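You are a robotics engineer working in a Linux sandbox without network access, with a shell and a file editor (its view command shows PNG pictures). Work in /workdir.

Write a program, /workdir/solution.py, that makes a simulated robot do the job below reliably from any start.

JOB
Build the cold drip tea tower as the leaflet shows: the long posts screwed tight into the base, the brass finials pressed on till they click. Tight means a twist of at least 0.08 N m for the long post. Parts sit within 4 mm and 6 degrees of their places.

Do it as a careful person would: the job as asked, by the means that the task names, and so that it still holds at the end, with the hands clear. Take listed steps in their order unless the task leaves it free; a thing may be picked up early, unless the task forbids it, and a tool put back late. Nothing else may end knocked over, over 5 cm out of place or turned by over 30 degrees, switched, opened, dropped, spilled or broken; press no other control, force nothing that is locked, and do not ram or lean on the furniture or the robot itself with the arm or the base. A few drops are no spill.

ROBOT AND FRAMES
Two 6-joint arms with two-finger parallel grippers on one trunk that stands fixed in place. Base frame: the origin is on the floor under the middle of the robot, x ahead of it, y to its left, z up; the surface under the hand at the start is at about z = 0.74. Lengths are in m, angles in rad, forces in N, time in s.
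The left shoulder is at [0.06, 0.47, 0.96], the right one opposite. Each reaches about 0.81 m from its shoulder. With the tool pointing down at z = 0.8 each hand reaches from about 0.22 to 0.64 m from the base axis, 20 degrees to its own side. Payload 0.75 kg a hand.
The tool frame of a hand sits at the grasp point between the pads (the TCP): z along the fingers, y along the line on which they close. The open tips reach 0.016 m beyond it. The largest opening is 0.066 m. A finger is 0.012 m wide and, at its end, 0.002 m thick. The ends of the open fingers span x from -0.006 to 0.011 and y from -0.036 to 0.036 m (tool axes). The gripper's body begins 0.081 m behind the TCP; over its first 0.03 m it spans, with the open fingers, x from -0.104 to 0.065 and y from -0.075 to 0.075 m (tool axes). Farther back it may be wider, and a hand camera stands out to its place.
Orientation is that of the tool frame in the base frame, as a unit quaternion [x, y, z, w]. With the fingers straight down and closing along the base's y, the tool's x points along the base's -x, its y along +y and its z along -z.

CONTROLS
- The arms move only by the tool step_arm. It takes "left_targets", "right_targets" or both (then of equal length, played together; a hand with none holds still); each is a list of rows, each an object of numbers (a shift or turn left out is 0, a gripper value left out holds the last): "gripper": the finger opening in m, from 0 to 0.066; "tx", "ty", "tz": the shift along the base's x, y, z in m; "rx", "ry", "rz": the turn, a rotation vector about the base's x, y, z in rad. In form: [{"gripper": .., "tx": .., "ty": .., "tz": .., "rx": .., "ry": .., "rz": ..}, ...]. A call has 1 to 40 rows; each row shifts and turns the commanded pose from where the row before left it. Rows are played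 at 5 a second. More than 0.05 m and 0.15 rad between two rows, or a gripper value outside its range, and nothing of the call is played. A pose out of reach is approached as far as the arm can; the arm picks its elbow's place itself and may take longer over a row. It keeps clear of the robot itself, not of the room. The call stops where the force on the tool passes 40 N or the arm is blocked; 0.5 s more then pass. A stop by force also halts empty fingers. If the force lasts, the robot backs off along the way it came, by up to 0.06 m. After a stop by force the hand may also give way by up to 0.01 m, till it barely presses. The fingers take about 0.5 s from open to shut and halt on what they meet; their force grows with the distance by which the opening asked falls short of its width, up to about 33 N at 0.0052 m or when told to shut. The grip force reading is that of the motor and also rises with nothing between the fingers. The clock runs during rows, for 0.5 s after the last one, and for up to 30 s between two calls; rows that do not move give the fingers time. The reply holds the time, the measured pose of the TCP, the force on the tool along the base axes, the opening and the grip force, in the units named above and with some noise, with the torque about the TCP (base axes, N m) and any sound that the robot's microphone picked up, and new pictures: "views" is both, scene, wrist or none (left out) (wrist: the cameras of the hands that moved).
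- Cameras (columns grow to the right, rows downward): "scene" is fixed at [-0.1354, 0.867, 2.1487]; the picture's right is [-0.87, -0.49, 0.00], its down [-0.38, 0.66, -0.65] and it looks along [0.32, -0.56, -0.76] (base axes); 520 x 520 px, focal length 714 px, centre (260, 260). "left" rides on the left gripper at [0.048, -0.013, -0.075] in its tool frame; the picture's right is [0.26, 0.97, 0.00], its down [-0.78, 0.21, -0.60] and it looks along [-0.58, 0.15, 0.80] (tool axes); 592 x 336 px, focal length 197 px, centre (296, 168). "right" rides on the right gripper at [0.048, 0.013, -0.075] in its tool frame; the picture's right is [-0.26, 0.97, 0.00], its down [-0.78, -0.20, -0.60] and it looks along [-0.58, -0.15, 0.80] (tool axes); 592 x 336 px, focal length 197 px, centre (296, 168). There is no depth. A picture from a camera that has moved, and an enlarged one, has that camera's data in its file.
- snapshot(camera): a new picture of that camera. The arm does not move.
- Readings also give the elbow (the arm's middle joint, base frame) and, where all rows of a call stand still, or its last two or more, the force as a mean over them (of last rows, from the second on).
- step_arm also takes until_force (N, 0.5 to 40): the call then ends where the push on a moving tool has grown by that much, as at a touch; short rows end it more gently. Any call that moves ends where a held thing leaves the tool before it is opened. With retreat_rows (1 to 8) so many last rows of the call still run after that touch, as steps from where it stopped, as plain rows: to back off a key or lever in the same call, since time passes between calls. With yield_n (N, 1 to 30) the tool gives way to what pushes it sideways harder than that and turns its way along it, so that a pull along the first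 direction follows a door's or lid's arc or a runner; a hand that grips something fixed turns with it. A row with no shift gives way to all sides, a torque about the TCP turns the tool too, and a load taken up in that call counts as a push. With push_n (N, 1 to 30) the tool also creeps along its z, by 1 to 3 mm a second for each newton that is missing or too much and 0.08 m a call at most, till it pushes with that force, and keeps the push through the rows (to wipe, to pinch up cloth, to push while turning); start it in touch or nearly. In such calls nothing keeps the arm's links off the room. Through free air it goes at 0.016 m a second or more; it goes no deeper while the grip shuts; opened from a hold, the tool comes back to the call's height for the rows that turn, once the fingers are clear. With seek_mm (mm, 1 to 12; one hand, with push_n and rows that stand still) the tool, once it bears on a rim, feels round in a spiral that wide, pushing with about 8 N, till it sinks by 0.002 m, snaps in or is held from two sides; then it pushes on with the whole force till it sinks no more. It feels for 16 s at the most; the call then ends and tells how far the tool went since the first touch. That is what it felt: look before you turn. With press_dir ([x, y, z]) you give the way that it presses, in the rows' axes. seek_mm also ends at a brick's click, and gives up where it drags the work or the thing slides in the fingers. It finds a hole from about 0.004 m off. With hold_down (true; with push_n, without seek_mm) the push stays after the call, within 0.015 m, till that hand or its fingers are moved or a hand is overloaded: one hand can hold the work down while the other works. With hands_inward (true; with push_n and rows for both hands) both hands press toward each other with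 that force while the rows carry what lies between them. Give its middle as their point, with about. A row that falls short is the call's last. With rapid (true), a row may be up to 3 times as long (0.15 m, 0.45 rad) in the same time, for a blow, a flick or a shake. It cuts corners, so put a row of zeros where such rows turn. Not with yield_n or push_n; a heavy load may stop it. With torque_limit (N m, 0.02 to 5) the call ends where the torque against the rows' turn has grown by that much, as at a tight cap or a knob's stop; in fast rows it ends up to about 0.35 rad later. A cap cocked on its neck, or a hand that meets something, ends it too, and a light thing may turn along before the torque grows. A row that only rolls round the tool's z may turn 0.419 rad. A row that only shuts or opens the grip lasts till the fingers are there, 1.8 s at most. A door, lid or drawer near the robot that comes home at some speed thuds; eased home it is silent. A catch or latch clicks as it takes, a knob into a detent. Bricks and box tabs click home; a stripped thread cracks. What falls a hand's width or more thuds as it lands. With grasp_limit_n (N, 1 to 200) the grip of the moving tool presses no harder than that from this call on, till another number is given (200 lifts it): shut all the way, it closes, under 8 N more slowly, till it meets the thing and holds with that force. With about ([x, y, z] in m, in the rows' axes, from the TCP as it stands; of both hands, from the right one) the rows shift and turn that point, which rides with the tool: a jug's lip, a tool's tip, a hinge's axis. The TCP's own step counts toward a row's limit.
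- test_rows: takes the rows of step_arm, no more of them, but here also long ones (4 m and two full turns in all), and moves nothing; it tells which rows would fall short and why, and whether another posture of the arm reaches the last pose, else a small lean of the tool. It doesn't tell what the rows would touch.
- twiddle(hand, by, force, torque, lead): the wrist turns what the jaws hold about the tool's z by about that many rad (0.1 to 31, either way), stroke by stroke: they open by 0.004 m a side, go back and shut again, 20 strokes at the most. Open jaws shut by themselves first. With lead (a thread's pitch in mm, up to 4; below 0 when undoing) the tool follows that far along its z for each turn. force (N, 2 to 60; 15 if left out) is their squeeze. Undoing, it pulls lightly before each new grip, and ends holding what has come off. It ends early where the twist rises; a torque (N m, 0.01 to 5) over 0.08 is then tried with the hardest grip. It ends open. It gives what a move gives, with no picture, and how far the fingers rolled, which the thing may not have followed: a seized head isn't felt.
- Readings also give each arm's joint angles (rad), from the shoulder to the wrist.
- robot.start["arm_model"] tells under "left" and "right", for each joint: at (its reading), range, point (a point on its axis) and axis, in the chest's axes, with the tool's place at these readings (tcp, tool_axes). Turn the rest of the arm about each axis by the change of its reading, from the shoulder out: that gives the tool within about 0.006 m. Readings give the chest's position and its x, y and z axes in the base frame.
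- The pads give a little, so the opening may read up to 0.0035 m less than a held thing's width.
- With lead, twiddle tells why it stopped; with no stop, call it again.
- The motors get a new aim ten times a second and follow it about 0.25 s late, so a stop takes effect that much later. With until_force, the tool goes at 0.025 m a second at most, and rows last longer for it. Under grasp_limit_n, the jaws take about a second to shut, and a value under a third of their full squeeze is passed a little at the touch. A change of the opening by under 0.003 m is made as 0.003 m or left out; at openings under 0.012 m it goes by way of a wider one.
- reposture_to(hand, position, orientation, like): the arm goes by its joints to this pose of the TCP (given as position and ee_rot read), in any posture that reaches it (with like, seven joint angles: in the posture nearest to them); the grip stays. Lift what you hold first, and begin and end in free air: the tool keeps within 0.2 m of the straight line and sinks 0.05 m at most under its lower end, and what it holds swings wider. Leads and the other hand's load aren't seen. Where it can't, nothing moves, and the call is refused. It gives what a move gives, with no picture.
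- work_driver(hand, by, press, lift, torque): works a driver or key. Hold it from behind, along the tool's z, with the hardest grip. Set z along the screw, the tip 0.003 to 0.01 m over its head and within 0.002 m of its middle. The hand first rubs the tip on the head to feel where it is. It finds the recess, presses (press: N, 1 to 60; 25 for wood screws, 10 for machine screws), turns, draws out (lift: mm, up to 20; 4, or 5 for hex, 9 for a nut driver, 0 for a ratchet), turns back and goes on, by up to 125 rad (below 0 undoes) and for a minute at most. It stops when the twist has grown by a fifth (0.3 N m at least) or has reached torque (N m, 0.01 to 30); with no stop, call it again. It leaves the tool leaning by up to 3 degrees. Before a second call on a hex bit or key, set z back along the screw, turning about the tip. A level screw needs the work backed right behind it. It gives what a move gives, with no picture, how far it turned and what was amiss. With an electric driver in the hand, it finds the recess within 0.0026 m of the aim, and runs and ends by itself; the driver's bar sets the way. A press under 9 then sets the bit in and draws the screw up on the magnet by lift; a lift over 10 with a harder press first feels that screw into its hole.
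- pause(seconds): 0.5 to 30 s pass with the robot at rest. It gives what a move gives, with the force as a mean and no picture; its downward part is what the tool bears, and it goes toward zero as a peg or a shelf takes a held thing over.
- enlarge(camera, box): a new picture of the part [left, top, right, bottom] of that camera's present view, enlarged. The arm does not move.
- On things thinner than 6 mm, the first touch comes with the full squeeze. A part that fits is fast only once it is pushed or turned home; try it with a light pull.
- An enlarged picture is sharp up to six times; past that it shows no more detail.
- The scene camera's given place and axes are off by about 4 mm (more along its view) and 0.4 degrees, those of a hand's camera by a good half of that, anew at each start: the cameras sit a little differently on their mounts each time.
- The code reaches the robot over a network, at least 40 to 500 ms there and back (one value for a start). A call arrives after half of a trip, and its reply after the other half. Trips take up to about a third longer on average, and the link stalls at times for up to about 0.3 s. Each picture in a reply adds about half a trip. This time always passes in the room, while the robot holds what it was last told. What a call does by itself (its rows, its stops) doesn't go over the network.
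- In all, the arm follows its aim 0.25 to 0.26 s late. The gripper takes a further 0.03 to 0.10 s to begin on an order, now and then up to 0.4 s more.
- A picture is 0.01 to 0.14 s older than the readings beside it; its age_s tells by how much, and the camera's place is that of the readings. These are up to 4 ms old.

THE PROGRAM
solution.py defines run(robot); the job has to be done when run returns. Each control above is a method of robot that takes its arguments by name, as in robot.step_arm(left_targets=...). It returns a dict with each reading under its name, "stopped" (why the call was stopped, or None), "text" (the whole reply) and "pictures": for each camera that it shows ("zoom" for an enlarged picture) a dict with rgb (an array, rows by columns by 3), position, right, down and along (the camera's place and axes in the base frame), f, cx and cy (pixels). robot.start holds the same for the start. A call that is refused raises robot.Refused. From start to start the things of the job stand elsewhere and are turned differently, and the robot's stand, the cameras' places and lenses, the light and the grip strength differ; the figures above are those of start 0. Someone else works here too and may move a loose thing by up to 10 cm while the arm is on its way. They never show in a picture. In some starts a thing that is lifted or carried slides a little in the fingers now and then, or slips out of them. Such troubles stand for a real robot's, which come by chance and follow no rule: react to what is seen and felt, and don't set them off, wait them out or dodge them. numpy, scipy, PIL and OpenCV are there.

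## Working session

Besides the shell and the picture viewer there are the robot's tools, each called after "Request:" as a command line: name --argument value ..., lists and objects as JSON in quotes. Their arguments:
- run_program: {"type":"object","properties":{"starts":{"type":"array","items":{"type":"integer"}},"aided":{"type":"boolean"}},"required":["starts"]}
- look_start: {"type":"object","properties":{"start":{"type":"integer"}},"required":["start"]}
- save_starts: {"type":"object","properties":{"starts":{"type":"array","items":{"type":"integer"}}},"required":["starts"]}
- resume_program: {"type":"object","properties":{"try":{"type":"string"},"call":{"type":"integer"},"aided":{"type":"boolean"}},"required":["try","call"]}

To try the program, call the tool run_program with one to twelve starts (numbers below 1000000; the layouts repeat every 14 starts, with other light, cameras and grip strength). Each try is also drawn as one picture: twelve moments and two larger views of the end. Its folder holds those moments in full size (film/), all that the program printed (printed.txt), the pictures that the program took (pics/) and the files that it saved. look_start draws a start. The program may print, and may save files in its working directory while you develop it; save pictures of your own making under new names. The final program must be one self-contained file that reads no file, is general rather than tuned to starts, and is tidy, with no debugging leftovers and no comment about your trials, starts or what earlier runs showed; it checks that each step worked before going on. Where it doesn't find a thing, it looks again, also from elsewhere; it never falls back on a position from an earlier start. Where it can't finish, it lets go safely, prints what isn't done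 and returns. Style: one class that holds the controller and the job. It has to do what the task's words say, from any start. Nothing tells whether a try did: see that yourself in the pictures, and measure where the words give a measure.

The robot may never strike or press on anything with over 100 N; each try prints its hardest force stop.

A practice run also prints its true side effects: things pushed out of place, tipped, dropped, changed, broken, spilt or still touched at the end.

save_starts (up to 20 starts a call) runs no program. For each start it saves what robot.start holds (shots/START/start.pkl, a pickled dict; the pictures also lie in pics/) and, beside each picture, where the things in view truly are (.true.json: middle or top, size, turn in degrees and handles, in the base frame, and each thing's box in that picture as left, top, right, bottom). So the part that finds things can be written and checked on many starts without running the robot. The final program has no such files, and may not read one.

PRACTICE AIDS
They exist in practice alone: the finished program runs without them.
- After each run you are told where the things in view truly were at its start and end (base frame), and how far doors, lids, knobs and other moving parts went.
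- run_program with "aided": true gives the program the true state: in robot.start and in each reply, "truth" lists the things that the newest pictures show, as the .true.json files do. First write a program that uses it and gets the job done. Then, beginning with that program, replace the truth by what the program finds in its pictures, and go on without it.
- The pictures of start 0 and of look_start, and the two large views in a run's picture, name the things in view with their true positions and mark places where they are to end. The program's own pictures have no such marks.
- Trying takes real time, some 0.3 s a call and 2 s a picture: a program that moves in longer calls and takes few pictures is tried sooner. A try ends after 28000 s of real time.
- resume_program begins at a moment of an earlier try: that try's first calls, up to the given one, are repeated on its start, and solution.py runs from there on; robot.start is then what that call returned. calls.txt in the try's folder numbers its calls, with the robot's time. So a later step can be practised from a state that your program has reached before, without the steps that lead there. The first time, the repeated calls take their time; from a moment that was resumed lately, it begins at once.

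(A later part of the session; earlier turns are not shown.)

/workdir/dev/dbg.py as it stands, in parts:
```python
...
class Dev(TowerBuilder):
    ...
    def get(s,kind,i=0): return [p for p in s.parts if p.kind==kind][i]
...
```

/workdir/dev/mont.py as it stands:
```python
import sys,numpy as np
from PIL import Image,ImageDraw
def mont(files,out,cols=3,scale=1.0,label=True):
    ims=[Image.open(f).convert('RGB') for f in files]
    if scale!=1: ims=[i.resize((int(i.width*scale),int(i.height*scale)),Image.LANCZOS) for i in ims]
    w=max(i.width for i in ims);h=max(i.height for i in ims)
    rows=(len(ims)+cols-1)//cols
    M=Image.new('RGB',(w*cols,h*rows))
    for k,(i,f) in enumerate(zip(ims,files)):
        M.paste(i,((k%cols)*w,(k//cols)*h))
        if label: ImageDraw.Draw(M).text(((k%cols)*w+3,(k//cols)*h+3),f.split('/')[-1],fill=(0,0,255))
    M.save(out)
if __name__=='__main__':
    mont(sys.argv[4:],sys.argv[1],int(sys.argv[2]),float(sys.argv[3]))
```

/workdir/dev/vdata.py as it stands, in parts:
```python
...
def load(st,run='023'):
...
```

Request:
run_program --starts '[6,0,1,5]' --aided true

```text
start 6: the program ran to its end; ended at 1117 s after 537 calls; force stops 0; side effects: dt flask is still touched; picture: runs/024_start6/film.png
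truly, at the start (base frame, m): ring shelf middle [0.52, 0.315, 0.767], turned -90.0 degrees; ring shelf middle [0.34, 0.215, 0.767], turned -90.0 degrees; short post middle [0.47, -0.14, 0.802], turned -90.0 degrees; short post middle [0.47, -0.21, 0.802], turned -90.0 degrees; short post middle [0.47, -0.28, 0.802], turned -90.0 degrees; tea flask middle [0.298, -0.155, 0.795], turned -57.0 degrees; leaf glass middle [0.479, -0.359, 0.786], turned 92.0 degrees; water globe middle [0.285, -0.414, 0.803], turned 63.0 degrees; globe lid middle [0.513, 0.175, 0.765], turned 132.0 degrees; long post middle [0.565, -0.14, 0.836], turned 90.0 degrees; brass finial middle [0.585, 0.163, 0.763], turned 53.0 degrees; long post middle [0.565, -0.21, 0.836], turned 90.0 degrees; brass finial middle [0.58, 0.115, 0.763], turned 90.0 degrees; long post middle [0.565, -0.28, 0.836], turned 90.0 degrees; brass finial middle [0.58, 0.055, 0.763], turned 90.0 degrees; wiper cage middle [0.47, -0.8, 0.775], turned -90.0 degrees
truly, at the end (base frame, m): ring shelf middle [0.52, 0.315, 0.767], turned -90.0 degrees; ring shelf middle [0.34, 0.215, 0.767], turned -90.0 degrees; short post middle [0.47, -0.14, 0.802], turned -90.0 degrees; short post middle [0.47, -0.21, 0.802], turned -90.0 degrees; short post middle [0.47, -0.28, 0.802], turned -90.0 degrees; tea flask middle [0.452, -0.014, 0.857], turned 178.0 degrees; leaf glass middle [0.479, -0.359, 0.786], turned 92.0 degrees; water globe middle [0.285, -0.414, 0.803], turned 63.0 degrees; globe lid middle [0.513, 0.175, 0.765], turned 132.0 degrees; long post middle [0.397, -0.043, 0.838], turned 42.0 degrees; brass finial middle [0.585, 0.163, 0.763], turned 53.0 degrees; long post middle [0.502, 0.002, 0.838], turned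 179.0 degrees; long post middle [0.41, 0.07, 0.838], turned 74.0 degrees; brass finial middle [0.299, 0.088, 0.763], turned 29.0 degrees; tower base middle [0.437, 0.01, 0.761], turned -97.0 degrees; drip tower board middle [0.435, 0.01, 0.765], turned -90.0 degrees
Setback: the post is not between the fingers.
Setback: the post is not between the fingers.
Setback: the post is not between the fingers.
Setback: the post is not between the fingers.
Setback: the flask does not go in.
 s.nset>MAXSET: raise RuntimeError('too many setbacks')
                      ^^^^^^^^^^^^^^^^^^^^^^^^^^^^^^^^^^^^^^^
RuntimeError: too many setbacks

start 0: the program ran to its end; ended at 771 s after 320 calls; force stops 0; side effects: dt long2 is still touched; picture: runs/024_start0/film.png
truly, at the start (base frame, m): ring shelf middle [0.52, 0.215, 0.767], turned -90.0 degrees; ring shelf middle [0.34, 0.115, 0.767], turned -90.0 degrees; short post middle [0.47, -0.24, 0.802], turned -90.0 degrees; short post middle [0.47, -0.31, 0.802], turned -90.0 degrees; short post middle [0.47, -0.38, 0.802], turned -90.0 degrees; tea flask middle [0.469, -0.464, 0.795], turned -35.0 degrees; leaf glass middle [0.328, -0.265, 0.786], turned -173.0 degrees; water globe middle [0.35, -0.44, 0.817], turned -90.0 degrees; globe lid middle [0.595, 0.084, 0.765], turned 177.0 degrees; long post middle [0.565, -0.24, 0.836], turned 90.0 degrees; brass finial middle [0.473, 0.082, 0.763], turned -36.0 degrees; long post middle [0.565, -0.31, 0.836], turned 90.0 degrees; brass finial middle [0.406, 0.268, 0.763], turned -88.0 degrees; long post middle [0.565, -0.38, 0.836], turned 90.0 degrees; brass finial middle [0.287, -0.035, 0.763], turned 145.0 degrees; tower base middle [0.435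, -0.09, 0.761], turned -90.0 degrees
truly, at the end (base frame, m): ring shelf middle [0.52, 0.216, 0.767], turned -90.0 degrees; ring shelf middle [0.34, 0.115, 0.767], turned -90.0 degrees; short post middle [0.47, -0.239, 0.802], turned -90.0 degrees; short post middle [0.47, -0.309, 0.802], turned -90.0 degrees; short post middle [0.47, -0.379, 0.802], turned -90.0 degrees; tea flask middle [0.469, -0.463, 0.795], turned -35.0 degrees; leaf glass middle [0.328, -0.265, 0.786], turned -173.0 degrees; water globe middle [0.35, -0.44, 0.817], turned -90.0 degrees; globe lid middle [0.595, 0.085, 0.765], turned 177.0 degrees; long post middle [0.565, -0.239, 0.836], turned 90.0 degrees; brass finial middle [0.473, 0.083, 0.763], turned -36.0 degrees; long post middle [0.492, -0.095, 0.838], turned 144.0 degrees; brass finial middle [0.406, 0.269, 0.763], turned -88.0 degrees; long post middle [0.398, -0.031, 0.838], turned 56.0 degrees; brass finial middle [0.287, -0.035, 0.763], turned 145.0 degrees; tower base middle [0.427, -0.09, 0.761], turned -94.0 degrees
Setback: the post is not between the fingers.
Setback: the post is not between the fingers.
Setback: the right arm was stopped in row 7 (right hand): the held thing left the tool; the commanded pose is now the measured one.
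Setback: the right arm finds no free way.
Setback: the post is not between the fingers.
 s.nset>MAXSET: raise RuntimeError('too many setbacks')
                      ^^^^^^^^^^^^^^^^^^^^^^^^^^^^^^^^^^^^^^^
RuntimeError: too many setbacks

start 1: the program ran to its end; ended at 561 s after 252 calls; force stops 0; side effects: dt long1 is still touched; picture: runs/024_start1/film.png
truly, at the start (base frame, m): ring shelf middle [0.52, 0.315, 0.767], turned -90.0 degrees; ring shelf middle [0.34, 0.215, 0.767], turned -90.0 degrees; short post middle [0.47, -0.14, 0.802], turned -90.0 degrees; short post middle [0.47, -0.21, 0.802], turned -90.0 degrees; short post middle [0.47, -0.28, 0.802], turned -90.0 degrees; tea flask middle [0.32, -0.198, 0.795], turned 7.0 degrees; leaf glass middle [0.485, -0.367, 0.786], turned -18.0 degrees; water globe middle [0.35, -0.34, 0.817], turned -90.0 degrees; long post middle [0.565, -0.14, 0.836], turned 90.0 degrees; brass finial middle [0.456, 0.199, 0.763], turned 82.0 degrees; long post middle [0.565, -0.21, 0.836], turned 90.0 degrees; brass finial middle [0.406, 0.335, 0.763], turned 83.0 degrees; long post middle [0.565, -0.28, 0.836], turned 90.0 degrees; brass finial middle [0.514, 0.15, 0.763], turned -148.0 degrees; tower base middle [0.435, 0.01, 0.761], turned -90.0 degrees; drip tower board middle [0.435, 0.01, 0.765], turned -90.0 degrees
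truly, at the end (base frame, m): ring shelf middle [0.52, 0.315, 0.767], turned -90.0 degrees; ring shelf middle [0.34, 0.215, 0.767], turned -90.0 degrees; short post middle [0.47, -0.14, 0.802], turned -90.0 degrees; short post middle [0.47, -0.21, 0.802], turned -90.0 degrees; short post middle [0.47, -0.28, 0.802], turned -90.0 degrees; tea flask middle [0.32, -0.198, 0.795], turned 7.0 degrees; leaf glass middle [0.485, -0.367, 0.786], turned -18.0 degrees; water globe middle [0.35, -0.34, 0.817], turned -90.0 degrees; globe lid middle [0.298, 0.071, 0.765], turned 71.0 degrees; long post middle [0.565, -0.14, 0.836], turned 90.0 degrees; brass finial middle [0.456, 0.199, 0.763], turned 82.0 degrees; long post middle [0.496, 0.037, 0.838], turned -176.0 degrees; brass finial middle [0.406, 0.335, 0.763], turned 83.0 degrees; long post middle [0.565, -0.28, 0.836], turned 90.0 degrees; brass finial middle [0.514, 0.15, 0.763], turned -148.0 degrees; tower base middle [0.431, 0.027, 0.761], turned -81.0 degrees
Setback: the post is not between the fingers.
Setback: the post is not between the fingers.
Setback: the post is not between the fingers.
Setback: the post is not between the fingers.
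Setback: the post is not between the fingers.
 s.nset>MAXSET: raise RuntimeError('too many setbacks')
                      ^^^^^^^^^^^^^^^^^^^^^^^^^^^^^^^^^^^^^^^
RuntimeError: too many setbacks

start 5: the program ran to its end; ended at 623 s after 249 calls; force stops 0; side effects: dt long1 is still touched; picture: runs/024_start5/film.png
truly, at the start (base frame, m): ring shelf middle [0.57, 0.365, 0.767], turned -90.0 degrees; ring shelf middle [0.39, 0.265, 0.767], turned -90.0 degrees; short post middle [0.52, -0.09, 0.802], turned -90.0 degrees; short post middle [0.52, -0.16, 0.802], turned -90.0 degrees; short post middle [0.52, -0.23, 0.802], turned -90.0 degrees; tea flask middle [0.33, 0.047, 0.795], turned -110.0 degrees; leaf glass middle [0.514, -0.321, 0.786], turned -82.0 degrees; water globe middle [0.379, -0.169, 0.813], turned -97.0 degrees; globe lid middle [0.35, -0.067, 0.765], turned -142.0 degrees; long post middle [0.615, -0.09, 0.836], turned 90.0 degrees; brass finial middle [0.664, 0.212, 0.763], turned 111.0 degrees; long post middle [0.615, -0.16, 0.836], turned 90.0 degrees; brass finial middle [0.502, 0.23, 0.763], turned 72.0 degrees; long post middle [0.615, -0.23, 0.836], turned 90.0 degrees; brass finial middle [0.574, 0.247, 0.763], turned -56.0 degrees; tower base middle [0.485, 0.06, 0.761], turned -90.0 degrees
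truly, at the end (base frame, m): ring shelf middle [0.57, 0.365, 0.767], turned -90.0 degrees; ring shelf middle [0.39, 0.265, 0.767], turned -90.0 degrees; short post middle [0.52, -0.09, 0.802], turned -90.0 degrees; short post middle [0.52, -0.16, 0.802], turned -90.0 degrees; short post middle [0.52, -0.23, 0.802], turned -90.0 degrees; tea flask middle [0.33, 0.047, 0.795], turned -110.0 degrees; leaf glass middle [0.514, -0.321, 0.786], turned -82.0 degrees; water globe middle [0.379, -0.169, 0.813], turned -97.0 degrees; globe lid middle [0.35, -0.067, 0.765], turned -142.0 degrees; long post middle [0.615, -0.09, 0.836], turned 90.0 degrees; brass finial middle [0.664, 0.212, 0.763], turned 111.0 degrees; long post middle [0.544, 0.091, 0.838], turned 167.0 degrees; brass finial middle [0.502, 0.23, 0.763], turned 72.0 degrees; long post middle [0.615, -0.23, 0.836], turned 90.0 degrees; brass finial middle [0.574, 0.247, 0.763], turned -56.0 degrees; tower base middle [0.479, 0.08, 0.761], turned -80.0 degrees
Setback: the post is not between the fingers.
Setback: the post is not between the fingers.
Setback: the post is not between the fingers.
Setback: the post is not between the fingers.
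Setback: the post is not between the fingers.
 s.nset>MAXSET: raise RuntimeError('too many setbacks')
                      ^^^^^^^^^^^^^^^^^^^^^^^^^^^^^^^^^^^^^^^
RuntimeError: too many setbacks
```

```bash
cd /workdir; cut -c1-170 runs/024_start6/log.txt | head -150
```

```text
   base [435.3   8.4 761.2] lean 0 4035 1.00
   shelf [340.9 213.4 767. ] lean 0 909 0.83
   shelf [521.  312.7 767. ] lean 0 1252 0.88
   short post [ 470.  -141.5  802.3] lean 0 1452 0.93
   short post [ 469.9 -211.5  802.2] lean 0 1101 0.92
   short post [ 469.7 -281.6  802.4] lean 0 903 0.91
   long post [ 565.  -141.9  835.5] lean 0 1715 0.93
   long post [ 564.9 -211.8  835.5] lean 0 1694 0.93
   long post [ 564.7 -281.7  835.7] lean 0 1521 0.93
   glass [ 478.4 -360.5  786.2] lean 0 0 0.00
   globe [ 285.  -414.9  802.5] lean 0 0 0.00
   flask [ 298.2 -156.2  795. ] lean 0 0 0.00
   lid [513.7 173.  765.3] lean 0 0 0.00
   finial [580.4 112.9 762.5] lean 0 0 0.00
   finial [585.4 160.7 762.4] lean 0 0 0.00
   finial [580.3  52.9 762.5] lean 0 0 0.00
   cup [ 349.1 -341.1  770.1] lean 0 493 0.68
CKPT 63 prepared cpu 26 wall 176 t 135.4
== plan long post : long post [ 564.9 -211.8  756.5] right cost 0.9 tilt 0.72>0.72 cpu 15.8 t135 final
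   68 t183 long post 140 0.94 [-0.  -0.2  0.7  1.5  0.2  0.2] F [-0.8  0.8 -0.3] w35.2
   70 t184 long post 143 0.97 [0.3 0.1 0.1 0.2 0.7 0.3] F [-2.9 -1.4  0.7] w35.2
   72 t188 long post 143 0.97 [ 0.3 -0.6  0.5 -8.9 -1.8 -2.5] F [-3.2 -1.7  0.5] w35.2
   80 t205 long post 159 0.88 [  2.9  -0.5 -11.4 -40.    1.5   0. ] F [-0.5  0.1 -0.6] w15.9
   83 t207 long post 165 0.97 [-0.2  1.6 -1.9  5.9 -1.3  0. ] F [-3.9 -3.6 -0.6] w15.9
   86 t208 long post 162 0.95 [  0.4   0.8 -10.4   2.5  -8.3   0. ] F [ 0.7 -0.2 -2.5] w15.9
   89 t210 long post 164 0.95 [-0.9 -0.4 -5.4 -1.9  1.6  0. ] F [ 1.2  1.6 -0.2] w15.9
   90 t211 long post 164 0.95 [0.1] F [-0.8 -2.7  4.8] w15.9
   90 t211 long post 164 0.95 [0.1] F [-0.8 -2.7  4.8] w15.9
   90 t211 long post 164 0.95 [0.1] F [-0.8 -2.7  4.8] w15.9
   90 t211 long post 164 0.95 [0.1] F [-0.8 -2.7  4.8] w15.9
   90 t211 long post 164 0.95 [0.1] F [-0.8 -2.7  4.8] w15.9
   90 t211 long post 164 0.95 [0.1] F [-0.8 -2.7  4.8] w15.9
   94 t215 long post 232 0.97 [ 0.2  0.1 -0.2  1.1  1.2 -0. ] F [ 3.5  3.8 -0.5] w34.8
   103 t238 long post 111 0.97 [ 0.   5.   0.  -0.7 -0.6  3.8] F [-2.3  3.5 -0.4] w35.2
   105 t244 long post 111 0.97 [ 0.5  0.8  0.2 50. ] F [-2.4  1.4  2.2] w17.8
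   108 t249 long post 112 0.96 [  1.9   4.6 -20.   -0.5  -0.7  11.4] F [-2.9  3.3 -0.5] w34.8
   110 t255 long post 112 0.96 [ 0.1  0.5 -1.3 90. ] F [-3.7  1.1  1.4] w17.0
   113 t260 long post 120 1.00 [ 3.8  3.6 40.  -1.1  0.9 22.6] F [-0.9  2.5 -0.3] w35.2
   115 t266 long post 120 1.00 [  0.7   2.1   0.1 110. ] F [-8.1  6.4  2.9] w17.8
   118 t272 long post 110 0.97 [  5.8   3.8 -10.   -0.2  -0.4  29.6] F [ 1.8 -3.2 -0.4] w34.8
   120 t278 long post 110 0.97 [ 0.7  2.1 -0.4 60. ] F [-6.5  4.6  0.9] w17.4
   123 t284 long post 123 1.00 [ 7.7  2.9 30.  -0.6  0.6 28.5] F [ 0.5 -0.2  0.5] w34.4
   125 t291 long post 123 1.00 [ 0.7  1.9 -0.4 70. ] F [-5.3  3.6  1.6] w17.4
   128 t296 long post 107 1.00 [ 9.6  3.  30.  -0.3  0.8 30.4] F [ 2.7 -4.1 -1.1] w34.4
   130 t302 long post 107 1.00 [ 1.7  2.9  0.8 40. ] F [-6.8  4.6  1.8] w17.8
   133 t308 long post 115 0.99 [11.5  2.3  0.   0.7  1.2 31.6] F [ 2.2 -3.3 -0.3] w34.8
   135 t314 long post 115 0.99 [  2.7   4.6  -2.5 100. ] F [-7.   6.4  3.2] w17.8
   138 t320 long post 110 0.99 [ 13.4   2.3 -20.    1.3   2.   33.4] F [ 1.6 -2.1 -0.6] w34.8
   140 t326 long post 110 0.99 [ 2.5  3.4  0.6 80. ] F [-6.3  5.4  2.3] w17.8
   143 t332 long post 117 1.00 [15.4  1.5  0.   1.2  2.9 44.2] F [-1.8  3.8 -0.1] w34.8
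   145 t339 long post 117 1.00 [ 2.9  5.  -1.2 30. ] F [-5.3  4.   3. ] w17.8
   148 t344 long post 108 1.00 [17.3  1.4 40.   1.5  2.8 42.5] F [-1.2  1.4  0.1] w34.8
   150 t350 long post 108 1.00 [ 3.   3.   0.7 70. ] F [-5.5  3.8  2. ] w17.8
   153 t357 long post 108 0.97 [19.2  1.1 10.   1.9  2.8 40.7] F [ 0.6 -0.8  0. ] w34.8
   155 t363 long post 108 0.97 [ 3.   3.3  0.5 50. ] F [-3.7  3.8  1.8] w17.8
   158 t368 long post 113 0.98 [21.1  0.6 20.   2.2  2.6 35.8] F [ 1.1 -2.3  0.2] w34.8
   159 t373 long post 113 0.98 [ 2.9  3.2  0.5 90. ] F [-5.6  5.8  3.8] w17.4
   162 t379 long post 115 0.99 [23.   0.1 40.   2.1  3.2 36.9] F [-0.1  1.  -0.4] w34.4
   164 t385 long post 115 0.99 [  3.1   2.2   0.5 110. ] F [-3.9  3.8  0.4] w17.8
   167 t390 long post 101 0.98 [25.  -0.7 40.   2.   3.3 44.3] F [ 1.  -1.9  0.2] w34.8
   169 t396 long post 101 0.98 [  1.9  -0.6   0.3 140. ] F [-2.3  0.4 -0.4] w15.5
   truth  long post [([0.503, 0.019, 0.838], -172.0, 0, [0.759, 0.917])] est mid [503.7  17.7 837.4] z0 758.4 lean [ 1.7 -1.1]
   truth  base [([0.438, 0.016, 0.761], -87.0, 0, [0.75, 0.772])] est mid [437.8  14.8 760.9] z0 749.9 lean [-4.   0.7]
CKPT 174 long post True cpu 46 wall 538 t 400.8
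== plan long post : finial [580.3  52.9 749.5] left cost 4.4 tilt 0.72>0.72 cpu 7.6 t401 [295.3  88.4 750. ]
   179 t414 finial 39 0.87 [ 0.9 -1.5 -1.2 -0.1  0.4 -0. ] F [0.9 0.  0.1] w34.8
   182 t417 finial 41 0.90 [-0.3  0.4  0.5 -0.6  0.2  0.1] F [-0.5  0.   0.5] w34.8
   185 t421 finial 41 0.90 [ -0.4   0.1  -0.7 -12.2 -10.7   1.4] F [-2.1  1.3 -0.3] w37.4
== plan long post : long post [ 564.6 -281.7  756.7] right cost 0.4 tilt 0.64>0.64 cpu 10.5 t438 final
   199 t455 long post 140 0.99 [ 1.2  0.5  0.7  0.9  0.3 -0.2] F [-1.6  0.5 -0.3] w34.8
   201 t457 long post 141 0.87 [ 0.3  0.1 -0.9  1.1 -0.3 -0.3] F [-3.  -0.1  1.4] w34.8
   205 t462 long post 141 0.87 [ -0.3  -0.3  -0.4   7.5   6.9 -13.4] F [-2.6 -0.1 -0.4] w34.8
   215 t485 long post 68 0.96 [  0.5  -2.1 -30.6 -35.3   7.4   0. ] F [-0.5  1.1 -0.4] w17.0
   218 t487 long post 80 0.99 [ -0.5   0.5 -16.4   8.1  -8.9   0. ] F [-1.1 -4.1 -0.5] w17.0
   221 t488 long post 88 1.00 [  0.9  -0.3  -8.4  13.4 -14.8   0. ] F [0.8 1.  0.9] w17.0
   224 t490 long post 91 0.99 [ 0.6  0.1 -4.6 13.9 -7.7  0. ] F [0.7 0.4 0.6] w17.0
   225 t491 long post 91 0.99 [-0.3] F [-3.  -4.2  4.6] w17.0
   225 t491 long post 91 0.99 [-0.3] F [-3.  -4.2  4.6] w17.0
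   225 t491 long post 91 0.99 [-0.3] F [-3.  -4.2  4.6] w17.0
   225 t491 long post 91 0.99 [-0.3] F [-3.  -4.2  4.6] w17.0
   225 t491 long post 91 0.99 [-0.3] F [-3.  -4.2  4.6] w17.0
   225 t491 long post 91 0.99 [-0.3] F [-3.  -4.2  4.6] w17.0
   229 t496 long post 166 0.99 [-0.1 -0.   0.1 -0.7  2.4  0. ] F [ 2.   4.  -0.7] w35.2
   238 t524 long post 104 1.00 [ 0.   5.8 60.   2.1  4.6 56.4] F [ 0.  -0.7 -0.5] w33.7
   240 t532 long post 104 1.00 [ 1.7  3.8  0.6 90. ] F [-3.8  4.6  2.3] w17.8
   243 t540 long post 105 0.99 [  3.1   5.  -10.    2.3   4.3  55.5] F [ 0.1  0.6 -0.3] w34.8
   245 t548 long post 105 0.99 [ 1.2  2.9  0.9 50. ] F [-3.7  5.9  3.3] w17.8
   248 t556 long post 107 0.99 [ 6.3  4.2 10.   2.8  4.2 54.9] F [-2.4  3.3  0.6] w34.8
   249 t562 long post 107 0.99 [ 1.9  2.9 -0.2 80. ] F [-5.4  6.6  2. ] w17.8
   252 t570 long post 107 1.00 [ 9.4  3.7 20.   3.   3.9 53.5] F [-1.7  3.9  0.2] w34.8
   254 t578 long post 107 1.00 [ 1.4  2.4 -0.7 60. ] F [-3.2  2.3  0.6] w17.8
   257 t586 long post 105 1.00 [12.6  3.1 50.   3.1  3.6 52.2] F [ 0.1 -1.5 -0.4] w34.8
   259 t593 long post 105 1.00 [ 2.3  2.6  0.6 70. ] F [-4.1  5.2  3.9] w17.8
   262 t601 long post 105 0.99 [15.7  2.6 10.   3.1  3.  51.9] F [-2.5  3.9 -0.2] w34.8
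   264 t609 long post 105 0.99 [ 3.1  2.6 -0.2 60. ] F [-2.9  4.8  1.6] w17.8
   267 t617 long post 107 0.99 [ 18.8   1.9 -10.    3.9   3.2  53.5] F [-0.9  1.4  0.3] w34.8
   269 t625 long post 107 0.99 [ 2.3  2.   0.3 70. ] F [-5.1  4.4 -0.5] w17.8
   272 t632 long post 106 0.99 [22.   1.4 20.   3.4  3.  52.6] F [-0.3 -0.3 -0.4] w34.8
   274 t640 long post 106 0.99 [  3.2   2.7  -2.  200. ] F [-2.7  1.5  0.4] w17.8
   277 t647 long post 105 1.00 [25.1  0.9 50.   3.7  3.  52.9] F [ 0.6 -1.4 -0.2] w34.8
   279 t655 long post 105 1.00 [ -5.2  -3.9   2.2 120. ] F [-4.6  1.1  3.5] w14.4
   282 t662 long post 102 1.00 [ 28.3  -1.6   0.   -0.2   1.9 -17.4] F [-2.   2.7 -0.4] w34.4
!! SETBACK 284 t671 long post the post is not between the fingers
   295 t690 long post 99 1.00 [  0.   -1.8 -50.    3.6   5.  -24.5] F [-0.4  0.6  0. ] w35.2
!! SETBACK 297 t699 long post the post is not between the fingers
   308 t721 long post 99 1.00 [  0.   -2.7   0.    5.6   7.2 -47. ] F [-2.5  3.4 -0.2] w34.8
!! SETBACK 310 t730 long post the post is not between the fingers
   321 t749 long post 97 0.99 [  0.   -1.8   0.    5.6   6.6 -54.5] F [ 0.2 -1.7 -0.3] w34.8
!! SETBACK 322 t755 long post the post is not between the fingers
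   333 t776 long post 97 0.98 [  0.   -2.2 -10.    5.7   6.3 -56.8] F [ 0.2  0.3 -0.2] w34.8
   334 t782 long post 97 0.98 [ -3.5  -2.    0.8 170. ] F [-7.3  4.4  1.9] w14.4
   337 t789 long post 99 0.99 [  3.1  -2.2   0.    5.6   6.1 -78.2] F [-1.6  2.6 -0.8] w35.2
   339 t798 long post 99 0.99 [-1.6  1.  -1.  80. ] F [-5.4  4.5  3.7] w15.9
   truth  long post [([0.413, 0.075, 0.838], 77.0, 0, [0.759, 0.917])] est mid [408.9  72.4 836. ] z0 757.0 lean [-12.5  -2.8]
   truth  base [([0.442, 0.016, 0.761], -94.0, 0, [0.75, 0.772])] est mid [435.9  12.  760.9] z0 749.9 lean [-2.1  0.1]
CKPT 344 long post True cpu 82 wall 942 t 803.1
== plan long post : long post [ 565.1 -141.8  756.5] right cost 0.4 tilt 0.72>0.72 cpu 8.4 t803 final
   349 t820 long post 133 0.86 [ 1.  -0.  -1.7  0.5  1.9  0.3] F [-0.8 -0.2 -1.3] w35.2
   351 t822 long post 133 0.86 [ 0.2  0.2 -0.2 -0.3  0.7  0.2] F [-2.7 -1.1  1. ] w35.2
   354 t826 long post 133 0.86 [-0.6 -0.2 -0.4  0.5  4.7  5.3] F [-2.6 -1.   1.2] w35.2
   362 t842 long post 147 0.95 [  8.4   3.2 -22.6   4.4  16.5  -0. ] F [ 0.3 -2.   0.1] w15.5
   365 t844 long post 133 0.97 [  2.1  -1.5 -16.2   1.6  11.2  -0. ] F [-2.5 -2.6  1.3] w15.5
   368 t846 long post 133 0.96 [ 0.4  0.3 -8.2  6.4 16.1 -0. ] F [-0.3 -0.4  1.2] w15.5
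   371 t847 long post 132 0.96 [ 0.1 -0.3 -5.6  2.  16.7 -0. ] F [0.2 0.7 1.3] w15.5
   372 t849 long post 132 0.96 [-0.3] F [-0.2  0.   1.3] w15.5
   372 t849 long post 132 0.96 [-0.3] F [-0.2  0.   1.3] w15.5
   372 t849 long post 132 0.96 [-0.3] F [-0.2  0.   1.3] w15.5
   372 t849 long post 132 0.96 [-0.3] F [-0.2  0.   1.3] w15.5
   372 t849 long post 132 0.96 [-0.3] F [-0.2  0.   1.3] w15.5
   372 t849 long post 132 0.96 [-0.3] F [-0.2  0.   1.3] w15.5
   376 t852 long post 228 0.97 [-0.2 -0.1  0.3  2.1  3.6 -0. ] F [ 1.8  2.2 -1.1] w34.8
   383 t867 long post 105 0.95 [  0.    4.8 -20.    7.8   5.8 -85.3] F [-3.4 -3.  -0.1] w34.8
   385 t875 long post 105 0.95 [ 0.6 -0.8 -1.5 80. ] F [-1.1 -3.8  0.2] w17.8
   388 t882 long post 105 0.98 [  3.    4.3  50.    6.1   4.1 -96.1] F [-1.1 -1.7 -0.7] w34.8
   390 t890 long post 105 0.98 [ 0.5 -0.5 -0.2 90. ] F [-0.7 -2.4  0.7] w17.8
   393 t897 long post 105 0.94 [   5.9    3.7   20.     5.8    3.6 -103.7] F [-1.4 -0.9 -0.2] w34.8
   395 t904 long post 105 0.94 [-0.1 -0.1 -0.4 60. ] F [-1.7 -4.5  2.1] w17.8
   398 t912 long post 105 0.93 [   8.9    3.1   20.     4.5    2.3 -107.8] F [-2.2 -1.3 -0.9] w34.8
   400 t919 long post 105 0.93 [-1.5  0.2 -0.3 90. ] F [-3.4 -5.6  1.9] w17.8
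   403 t927 long post 105 0.95 [  11.9    2.6  -30.     3.3    1.1 -115.5] F [-2.2 -0.9 -0.7] w34.8
   404 t933 long post 105 0.95 [-2.3  1.6 -0.1 60. ] F [-2.9 -6.3  1.7] w17.8
   407 t940 long post 105 0.96 [  14.8    2.2   20.     2.9    0.3 -114.3] F [-1.8 -1.  -0.1] w34.8
   409 t948 long post 105 0.96 [-3.   0.4 -1.1 40. ] F [-3.5 -6.1  2.8] w17.8
   412 t956 long post 105 0.95 [  17.8    1.2  -40.     2.5    0.1 -120. ] F [-1.7 -1.   0. ] w34.8
   414 t964 long post 105 0.95 [ -2.6   1.   -0.2 110. ] F [-3.3 -5.1  1.8] w17.8
   417 t971 long post 106 0.99 [  20.8    0.4    0.     2.7    0.3 -122.4] F [-0.5 -0.9 -0.7] w34.8
   419 t979 long post 106 0.99 [-1.9 -0.3 -0.4 60. ] F [-2.6 -5.8  2.1] w17.8
   422 t986 long post 106 0.96 [  23.7   -0.     0.     2.6    0.5 -120.5] F [-1.5 -0.6 -0.8] w34.8
   424 t994 long post 106 0.96 [  4.3  -3.1  -1.6 140. ] F [ 0.7 -6.3  0.3] w14.4
   427 t1002 long post 105 0.95 [  26.7   -0.5   40.     7.4   -4.1 -206.4] F [ 1.1 -1.  -0.5] w34.4
```

```bash
cd /workdir; cat > dev/a12.py <<'E'
import pickle,sys,numpy as np
C=pickle.load(open(sys.argv[1]+'/calls.pkl','rb')); a,b=int(sys.argv[2]),int(sys.argv[3]); off=int(sys.argv[4]) if len(sys.argv)>4 else 0
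for i,(c,k,r,j) in enumerate(C,1+off):
    if a<=i<=b and c in('step_arm','reposture_to','pause'):
        h=k.get('hand') or ('left' if 'left_targets' in k else 'right'); rows=k.get(h+'_targets',[])
        print(i,c[:4],h[0],len(rows),{x:y for x,y in k.items() if x in('grasp_limit_n','torque_limit')},[x['gripper'] for x in rows if 'gripper' in x],'t%.1f'%r['t'],np.round(np.array(r[h+'_position'])*1e3,1),'F',r[h+'_contact_force'],'T',r[h+'_torque'],'w',r[h+'_width'],r[h+'_finger_force'],r['stopped'] or '')
E
python3 dev/a12.py runs/024_start6 266 300; python3 dev/mont.py /tmp/m.png 3 1 $(ls runs/024_start6/d0284* runs/024_start6/d0297* runs/024_start6/d0322*); ls runs/024_start6 | head -60
```

```text
266 repo l 0 {} [] t616.6 [409.5  70.2 834.9] F [-0.9, 1.4, 0.3] T [0.0, 0.0, -0.01] w 0.0348 0.1 
268 step l 3 {} [] t618.0 [404.7  66.7 832.1] F [1.0, -1.3, 0.1] T [0.02, 0.01, -0.02] w 0.0348 0.2 
269 step l 26 {'grasp_limit_n': 12} [0.0] t624.6 [401.1  68.7 826. ] F [-5.1, 4.4, -0.5] T [-0.12, -0.03, 0.07] w 0.0178 10.5 
270 step l 28 {} [0.0348] t631.4 [407.5  68.  835.6] F [-1.2, 3.8, 0.0] T [-0.02, -0.01, -0.03] w 0.0348 0.1 
271 repo l 0 {} [] t632.2 [407.2  67.2 835.3] F [-0.3, -0.3, -0.4] T [-0.01, -0.01, 0.02] w 0.0348 0.1 
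273 step l 2 {} [] t633.4 [406.9  66.1 835. ] F [2.1, -2.2, 0.3] T [0.03, 0.0, -0.05] w 0.0348 0.0 
274 step l 26 {'grasp_limit_n': 12} [0.0] t640.1 [400.4  68.3 826.3] F [-2.7, 1.5, 0.4] T [-0.05, -0.06, 0.2] w 0.0178 10.4 
275 step l 28 {} [0.0348] t646.5 [407.   69.2 832. ] F [-2.1, 3.0, 0.7] T [0.02, -0.02, -0.05] w 0.0348 0.1 
276 repo l 0 {} [] t647.4 [407.9  68.2 832. ] F [0.6, -1.4, -0.2] T [0.04, 0.0, 0.05] w 0.0348 0.1 
278 step l 2 {} [] t648.6 [405.   66.7 832.6] F [-0.5, 3.0, 0.5] T [-0.04, 0.0, 0.0] w 0.0348 0.0 
279 step l 26 {'grasp_limit_n': 12} [0.0] t655.2 [392.9  62.4 828.5] F [-4.6, 1.1, 3.5] T [0.04, 0.03, 0.12] w 0.0144 10.3 
280 step l 28 {} [0.0348] t661.6 [398.8  63.2 833.2] F [-1.5, 5.2, 0.1] T [-0.02, 0.0, -0.06] w 0.0344 0.0 
281 repo l 0 {} [] t662.4 [398.9  62.4 833.7] F [-2.0, 2.7, -0.4] T [0.02, -0.01, 0.0] w 0.0344 0.0 
283 step l 4 {} [] t664.0 [405.5  68.2 830.7] F [2.7, -3.6, -1.0] T [-0.04, 0.04, 0.05] w 0.0344 0.1 
284 step l 27 {'grasp_limit_n': 12} [0.0] t671.3 [390.3  61.7 826.9] F [-8.9, 6.8, 4.5] T [-0.24, 0.01, 0.21] w 0.0122 10.7 
285 repo l 0 {} [] t672.4 [390.2  61.7 826.9] F [-2.6, 2.1, 3.0] T [-0.2, 0.06, 0.16] w 0.0122 10.8 
286 step l 1 {} [0.028200000000000003] t673.4 [390.6  61.6 827. ] F [-0.6, 0.6, 0.0] T [0.03, 0.05, 0.0] w 0.0281 0.1 
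287 step l 8 {} [] t675.6 [414.2  79.1 867.7] F [-0.2, 0.3, -1.3] T [-0.03, -0.03, 0.0] w 0.0281 0.1 
288 repo r 0 {} [] t676.4 [ 249.2 -509.5 1137.8] F [0.3, -0.8, 1.3] T [0.04, 0.03, 0.02] w 0.0352 0.2 
289 step l 17 {} [] t682.1 [399.1  89.4 871.4] F [-2.1, 1.6, -0.1] T [0.03, 0.0, -0.08] w 0.0281 0.1 
290 repo l 0 {} [] t682.9 [398.8  90.2 870.6] F [-0.3, -0.9, 0.7] T [-0.01, -0.01, 0.04] w 0.0281 0.1 
292 step l 6 {} [0.0348] t684.9 [401.8  65.4 829. ] F [-1.5, 2.4, 0.2] T [0.04, 0.02, 0.01] w 0.0352 0.1 
293 step l 21 {} [0.0348] t689.7 [406.3  68.9 830.2] F [-1.2, 5.3, 0.0] T [0.0, 0.01, -0.1] w 0.0352 0.1 
294 repo l 0 {} [] t690.5 [406.4  68.1 830.4] F [-0.4, 0.6, 0.0] T [-0.02, 0.0, -0.05] w 0.0352 0.0 
296 step l 3 {} [] t692.1 [410.   71.3 829.2] F [2.5, -4.9, -0.8] T [0.04, 0.02, 0.01] w 0.0352 0.1 
297 step l 27 {'grasp_limit_n': 12} [0.0] t699.1 [396.4  66.5 825.5] F [-6.6, 5.5, 4.9] T [-0.14, 0.19, 0.21] w 0.0129 10.1 
298 repo l 0 {} [] t700.2 [396.4  66.5 825.5] F [-2.9, 2.7, 0.5] T [-0.37, 0.15, 0.1] w 0.0129 10.2 
299 step l 1 {} [0.028900000000000002] t701.4 [396.7  66.5 825.5] F [-0.5, 0.7, 0.9] T [0.01, 0.07, 0.01] w 0.0289 0.1 
300 step l 8 {} [] t703.6 [420.6  83.5 866.5] F [-1.0, -0.1, -2.4] T [-0.04, -0.03, -0.01] w 0.0289 0.0 
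calls.pkl
calls.txt
ck_174.pkl
ck_344.pkl
ck_434.pkl
ck_537.pkl
ck_63.pkl
d0089_001_rightaimlongpost.png
d0089_002_leftaimlongpost.png
d0094_003_rightconflongpost.png
d0094_004_leftconflongpost.png
d0224_005_rightaimlongpost.png
d0224_006_leftaimlongpost.png
d0229_007_rightconflongpost.png
d0229_008_leftconflongpost.png
d0284_009_leftset.png
d0284_010_leftset.png
d0297_011_leftset.png
d0297_012_leftset.png
d0310_013_leftset.png
d0310_014_leftset.png
d0322_015_leftset.png
d0322_016_leftset.png
d0371_017_rightaimlongpost.png
d0371_018_leftaimlongpost.png
d0376_019_rightconflongpost.png
d0376_020_leftconflongpost.png
d0478_021_rightaimflask.png
d0478_022_leftaimflask.png
d0495_023_rightaimflask.png
d0495_024_leftaimflask.png
d0509_025_rightaimflask.png
d0509_026_leftaimflask.png
d0529_027_rightaimflask.png
d0529_028_leftaimflask.png
d0532_029_leftset.png
d0532_030_rightset.png
d0532_031_leftset.png
d0537_032_leftset.png
d0537_033_rightset.png
d0537_034_leftset.png
film
film.png
log.txt
pics
printed.txt
solution.py
```

View /tmp/m.png

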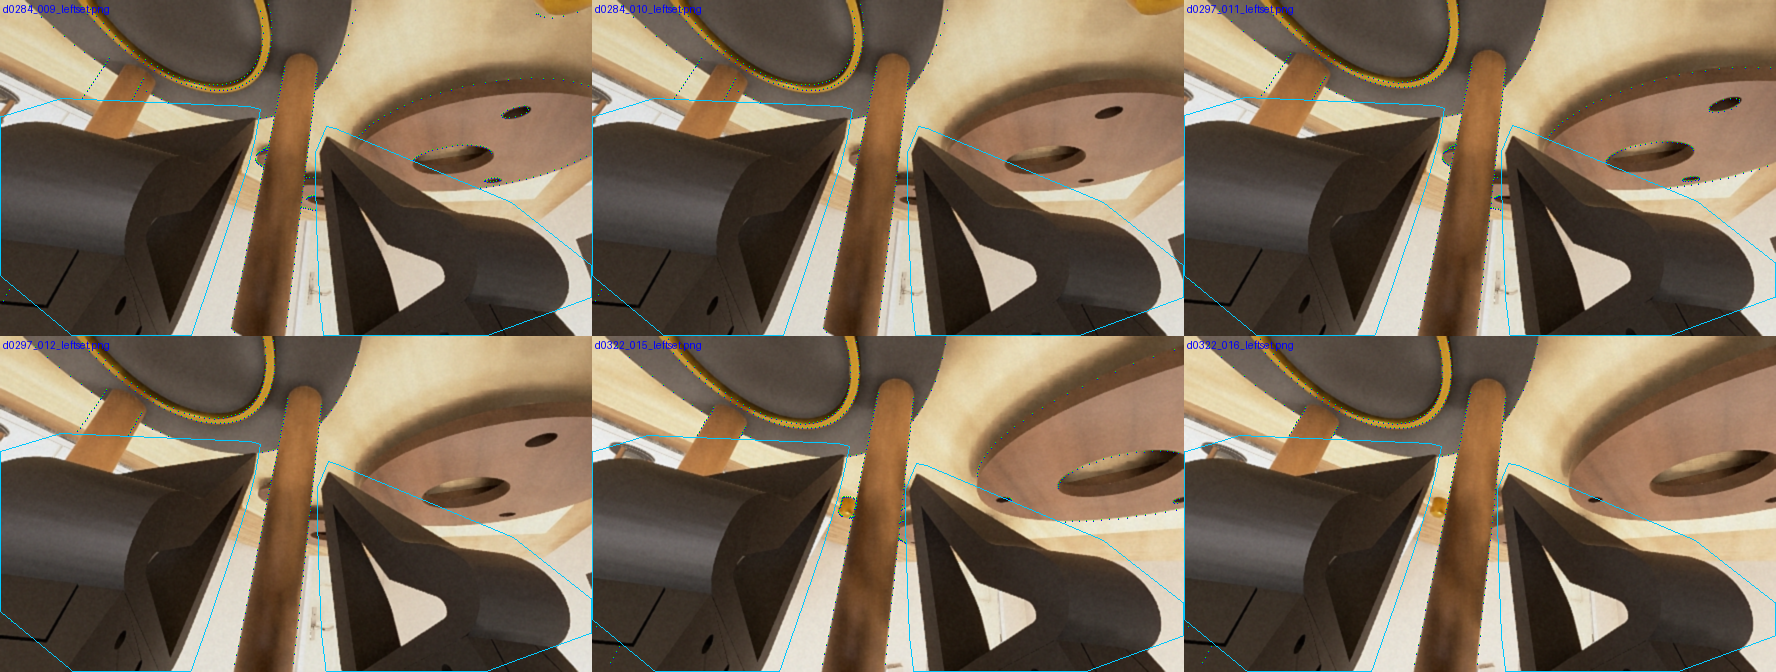

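```bash
cd /workdir; for k in 0 1 5; do echo == $k; grep -v "^   [a-z]" runs/024_start$k/log.txt | cut -c1-130 | awk '!s[$0]++' | sed -n 12,48p | sed 's/long post//'; done
```

```text
== 0
   100 t218  149 0.93 [ 0.2  1.1 -3.3  7.4 -0.6  0. ] F [-0.8 -0.1  0.4] w17.6
   101 t220  149 0.93 [1.1] F [ 0.9  1.5 -0.5] w17.6
   102 t221  149 0.93 [-0.4] F [-5.9 -6.8  4.5] w17.6
   106 t225  240 0.99 [ 0.2  0.1  0.2 -1.7  2.3  0. ] F [ 3.2  2.  -1.2] w34.6
   115 t243  107 0.99 [ 0.   5.2  0.  -0.2  0.1  3.8] F [3.1 1.8 0.1] w34.6
   117 t251  107 0.99 [  0.8  -1.1   2.3 100. ] F [-6.5 -8.   2.9] w17.6
   120 t258  108 1.00 [  2.8   5.  -40.   -0.6  -1.1 -10.2] F [-0.6 -0.1 -0.9] w34.6
   122 t266  108 1.00 [  0.9  -3.8   1.8 100. ] F [-5.6 -8.   2.7] w17.3
   125 t273  107 0.97 [  5.6   4.3  60.   -1.   -2.6 -24.7] F [-1.5 -1.8  0.3] w34.2
   127 t280  107 0.97 [-0.4 -2.6 -1.4 40. ] F [-3.9 -6.2  0.9] w17.6
   130 t287  106 0.99 [  8.4   4.  -10.   -1.1  -2.9 -33.5] F [-2.7 -1.4 -0.6] w34.6
   132 t295  106 0.99 [ 0.5 -2.7  0.9 70. ] F [-4.9 -6.7  4.5] w17.6
   135 t301  107 0.98 [ 11.2   3.8 -10.   -1.   -3.3 -40.3] F [-3.6 -1.9 -0.2] w34.6
   137 t309  107 0.98 [ -0.6  -2.9  -1.8 110. ] F [-5.5 -6.9  2. ] w17.6
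   140 t316  109 0.98 [ 14.    3.4  20.   -1.2  -4.2 -50.6] F [-3.7 -1.6  1.1] w34.6
   142 t323  109 0.98 [-0.5 -1.3 -1.3 80. ] F [-3.8 -6.2  0.6] w17.6
   145 t330  106 0.95 [ 16.8   2.7   0.   -1.3  -4.2 -49.9] F [2.3 1.6 0.1] w34.6
   147 t337  106 0.95 [ -0.1  -1.5   0.4 100. ] F [-6.3 -7.5  2.3] w17.6
   150 t344  107 0.93 [ 19.5   2.7  20.   -1.2  -4.3 -53.9] F [1.8 1.  0.2] w34.6
   152 t352  107 0.93 [  2.4  -6.    1.4 100. ] F [-6.2 -8.9  4. ] w16.9
   155 t359  112 0.96 [ 22.3   0.6  20.   -1.7  -5.9 -52.2] F [-1.3 -0.8  0. ] w34.9
   157 t366  112 0.96 [-0.1 -4.5  0.4 90. ] F [-5.2 -6.3  2.7] w17.6
   160 t373  107 0.93 [ 25.1   0.4 -20.   -2.   -6.2 -62.2] F [-4.1 -1.6  0.3] w34.6
!! SETBACK 162 t382  the post is not between the fingers
   173 t404  105 0.95 [  0.    0.4 -30.   -1.7  -6.  -62.9] F [ 3.2  1.  -0.4] w34.9
!! SETBACK 175 t412  the post is not between the fingers
   187 t437  109 0.96 [  0.    0.3 -30.   -1.6  -5.3 -83.5] F [-4.3 -1.5  0.3] w34.6
   189 t444  109 0.96 [ 5.2 -7.9 -1.3 80. ] F [ 0.2 -5.9 -0.6] w14.8
   192 t451  101 0.51 [   2.8    1.9    0.     5.9  -11.9 -152. ] F [2.  1.  0.1] w34.6
  [194 step_arm] stopped in row 7 (right hand): the held thing left the tool; the commanded pose is now the measured one ['stopped
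!! SETBACK 194 t456  the right arm was stopped in row 7 (right hand): the held thing left the tool; the commanded pose is
   205 t476  111 0.94 [  0.   -0.5  10.    2.4  -5.1 -56.1] F [-2.9 -0.8  0.5] w34.9
   207 t485  111 0.94 [ -0.6   0.7   0.  100. ] F [-1.8 -4.7  1.9] w18.0
   210 t491  106 0.99 [  2.8   0.5  30.    2.8  -5.  -47. ] F [-3.2 -2.   0.8] w34.9
   212 t499  106 0.99 [ 3.5 -3.5 -0.7 20. ] F [-1.4 -5.3  1.2] w18.0
CKPT 217  True cpu 55 wall 648 t 504.4
== plan  : long post [ 564.3 -377.3  756.6] right cost 0.3 tilt 0.56>0.56 cpu 12.7 t504 final
== 1
   99 t216  247 0.98 [ 0.1  0.1 -0.1  1.   2.  -0. ] F [ 1.7  2.9 -0.9] w35.1
   108 t238  112 0.99 [ 0.   4.7  0.   0.2 -0.7  7.1] F [-0.1  0.3 -0.7] w35.1
   110 t245  112 0.99 [-0.5 -1.9  0.7 50. ] F [-3.9  2.3  2. ] w15.4
   113 t251  97 1.00 [ 1.9  4.3 20.  -0.2  1.  29.4] F [-0.9  0.  -0.3] w34.3
   115 t258  97 1.00 [-0.5  0.7  0.8 70. ] F [-5.3  3.   1.8] w15.4
   118 t264  112 0.99 [ 3.8  3.9 70.  -0.3  1.9 36.3] F [-1.7  3.   0.7] w35.1
   120 t271  112 0.99 [-0.6 -0.  -0.2 40. ] F [-3.7  2.   0.2] w16.5
   123 t277  108 0.99 [ 5.8  3.7 40.  -0.3  2.2 47.1] F [-2.9  5.2  0.1] w34.3
   125 t284  108 0.99 [-0.5  0.  -0.5 20. ] F [-3.3  1.4  1.2] w15.1
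   128 t289  109 0.99 [  7.7   3.3 -10.   -0.2   2.6  49.2] F [-2.   4.9  0.8] w35.1
   130 t296  109 0.99 [-1.1  0.9  0.  30. ] F [-5.7  4.4  2.2] w14.9
   133 t302  107 0.99 [ 9.6  3.  20.  -0.2  4.2 66.3] F [-1.7  3.  -0.3] w34.8
   135 t309  107 0.99 [-1.1 -0.9  1.  60. ] F [-4.3  1.3  1.6] w15.4
   138 t314  105 1.00 [11.5  2.7 40.  -0.3  4.5 72. ] F [-2.2  2.3  0.5] w34.6
   140 t320  105 1.00 [-1.4  0.2  1.5 60. ] F [-6.4  4.2  2.7] w14.9
   143 t327  109 0.46 [13.4  2.3 40.  -0.5  5.2 91.5] F [-1.   1.   0.4] w34.8
   145 t333  109 0.46 [-1.8 -0.8  0.8 30. ] F [-5.9  3.5  2.1] w15.1
   148 t339  120 0.13 [15.4  2.3  0.  -0.9  6.7 24.8] F [ 0.2 -0.8  0.9] w35.1
   150 t346  120 0.13 [-1.6  1.1 -1.4 50. ] F [-6.7  5.2  2.4] w14.6
   153 t352  112 0.18 [ 17.3   3.7 -20.   -0.8   6.5  -0.3] F [-2.7  2.7 -0.4] w34.6
   155 t359  112 0.18 [-1.6 -1.4  2.6 80. ] F [-6.4  4.2  4.1] w14.3
   158 t365  111 0.14 [ 19.2   3.6 -10.   -0.1   5.7 -35.8] F [ 0.5 -1.5 -0.8] w35.4
   160 t372  111 0.14 [-0.5  1.5 -0.1 30. ] F [-8.1  5.8  2.7] w14.3
   163 t378  115 0.17 [ 21.1   4.4  20.    0.2   5.4 -57.8] F [-2.6  2.5  0.1] w34.3
   165 t384  115 0.17 [ -0.3   0.8  -1.6 100. ] F [-7.3  6.1  1.7] w14.3
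   168 t390  113 0.16 [ 23.    3.1  40.    0.7   5.4 -36. ] F [ 2.4 -1.8  0. ] w35.4
   170 t397  113 0.16 [-0.   1.2 -0.3 80. ] F [-6.3  5.3  1.5] w14.3
   173 t403  112 0.22 [ 25.    4.   30.    0.8   5.4 -75.7] F [-1.   2.3 -0.8] w34.3
   175 t410  112 0.22 [ 0.4  1.8  0.4 50. ] F [-6.6  2.7  2.7] w14.3
   178 t416  112 0.13 [ 26.9   3.   50.    1.3   5.1 -17.8] F [-1.6  1.1 -0.1] w34.3
   180 t422  112 0.13 [ 1.   1.3 -0.7 80. ] F [-5.2  3.   2.4] w14.6
   183 t428  106 0.29 [28.8  2.2  0.   1.2  5.  11.8] F [-0.6  0.8 -0.5] w34.8
   185 t435  106 0.29 [  0.4  -1.7   1.4 120. ] F [-0.2  1.6  1. ] w14.6
   188 t440  101 0.33 [30.7  1.4 10.   1.8  4.8 18.6] F [-3.2  4.4  0.1] w34.6
!! SETBACK 190 t447  the post is not between the fingers
   201 t463  104 1.00 [ 0.  -0.7 20.   0.8  6.7 68.4] F [ 0.4 -0.5  0.1] w34.8
!! SETBACK 202 t468  the post is not between the fingers
== 5
   102 t270  111 0.98 [ 0.5  0.1 -0.2 50. ] F [-7.4  3.4  2.3] w17.5
   105 t275  108 0.98 [  1.7   4.3 -20.   -0.   -0.5  22.6] F [-0.4  0.5  0.1] w34.6
   107 t282  108 0.98 [ 0.4  2.1 -0.3 80. ] F [-7.6  4.2  3.5] w17.5
   110 t287  119 0.99 [ 3.5  4.1 50.  -0.2  0.4 32.9] F [-1.6  1.  -0.4] w34.6
   111 t293  119 0.99 [ 0.4  1.1  0.3 60. ] F [-5.3  3.1  2. ] w17.5
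   114 t298  108 0.99 [ 5.2  3.8  0.   0.1  0.7 36.9] F [-2.3  1.7 -0.5] w34.6
   116 t305  108 0.99 [ 0.4  1.1  0.9 50. ] F [-6.6  2.8  2.5] w17.5
   119 t311  108 1.00 [ 7.   3.5 10.   0.4  0.8 39.3] F [ 1.5 -0.6  0.1] w34.6
   121 t318  108 1.00 [  1.2   2.    0.5 120. ] F [-6.8  3.8  1.7] w17.5
   124 t323  102 1.00 [ 8.7  3.2 30.   0.9  1.  38.5] F [ 2.  -2.7  0. ] w34.6
   126 t331  102 1.00 [ 1.6  3.   0.1 90. ] F [-6.6  3.   1.6] w17.5
   129 t336  113 1.00 [10.5  2.9  0.   1.2  1.5 41.8] F [ 0.3 -0.1 -0.5] w34.6
   131 t343  113 1.00 [ 1.5  3.5 -1.9 50. ] F [-6.5  4.4  3. ] w17.5
   134 t349  115 0.99 [ 12.2   2.6 -30.    1.1   2.   42.3] F [-2.9  3.9  0.6] w34.6
   136 t356  115 0.99 [ 1.6  2.7  0.  60. ] F [-4.1  3.2  3. ] w16.8
   139 t362  111 0.99 [14.   2.3  0.   0.7  2.  42.5] F [-0.7  2.   0.1] w34.8
   141 t369  111 0.99 [  2.2   3.2   0.4 110. ] F [-7.1  5.6  1.6] w17.8
   144 t375  110 1.00 [15.7  2.  10.   2.2  2.3 43.7] F [ 2.  -2.3  0.6] w34.8
   146 t382  110 1.00 [  2.6   4.9  -0.9 120. ] F [-7.2  4.9  3. ] w17.5
   149 t387  105 1.00 [17.5  1.6 10.   2.3  3.4 54.4] F [ 2.6 -3.1 -0.5] w34.6
   151 t394  105 1.00 [ 2.3  2.9  0.9 80. ] F [-4.7  2.5  1.5] w17.5
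   154 t400  119 0.99 [ 19.2   1.3 -10.    2.2   4.2  60.5] F [-1.1  2.2 -0.3] w34.6
   156 t407  119 0.99 [ 2.7  4.2 -1.3 40. ] F [-3.7  2.1  0.3] w17.8
   159 t412  113 0.99 [20.9  1.  10.   2.1  3.9 56.4] F [-0.8 -1.1 -0.4] w34.8
   160 t418  113 0.99 [ 2.4  2.  -0.  70. ] F [-5.7  5.1  4. ] w16.8
   163 t424  108 1.00 [22.7  0.7 40.   2.1  4.6 62.8] F [-0.2  0.3 -0.1] w34.8
   165 t431  108 1.00 [ 1.9  1.5  0.5 60. ] F [-2.3  0.9 -0.2] w16.8
   168 t436  112 1.00 [24.4  0.3 10.   1.7  5.2 66.5] F [-1.5  2.1  0.4] w34.8
   170 t443  112 1.00 [  2.6   2.3   0.1 100. ] F [-5.9  2.7  2.8] w17.3
   173 t449  104 1.00 [26.2  0.1 20.   2.   5.5 70.5] F [ 1.  -0.6 -0.4] w34.3
   175 t456  104 1.00 [-0.8 -0.5  0.7 40. ] F [-4.2  1.6 -0.2] w14.2
   178 t462  112 0.16 [ 27.9   0.6 -20.   -0.4   9.  -21.8] F [-0.9  2.6  0.2] w35.3
!! SETBACK 180 t469  the post is not between the fingers
   191 t488  95 0.99 [ 0.  -0.3 80.  -0.2  9.1 95.8] F [-1.1 -0.6 -0.8] w34.6
   193 t495  95 0.99 [-1.3 -2.9  1.2 60. ] F [-3.1 -0.1  1.2] w14.2
   196 t500  107 0.14 [  1.7  -0.3 -20.   -0.8  11.   10.3] F [-1.9  2.8  0.4] w35.3
!! SETBACK 197 t506  the post is not between the fingers
```

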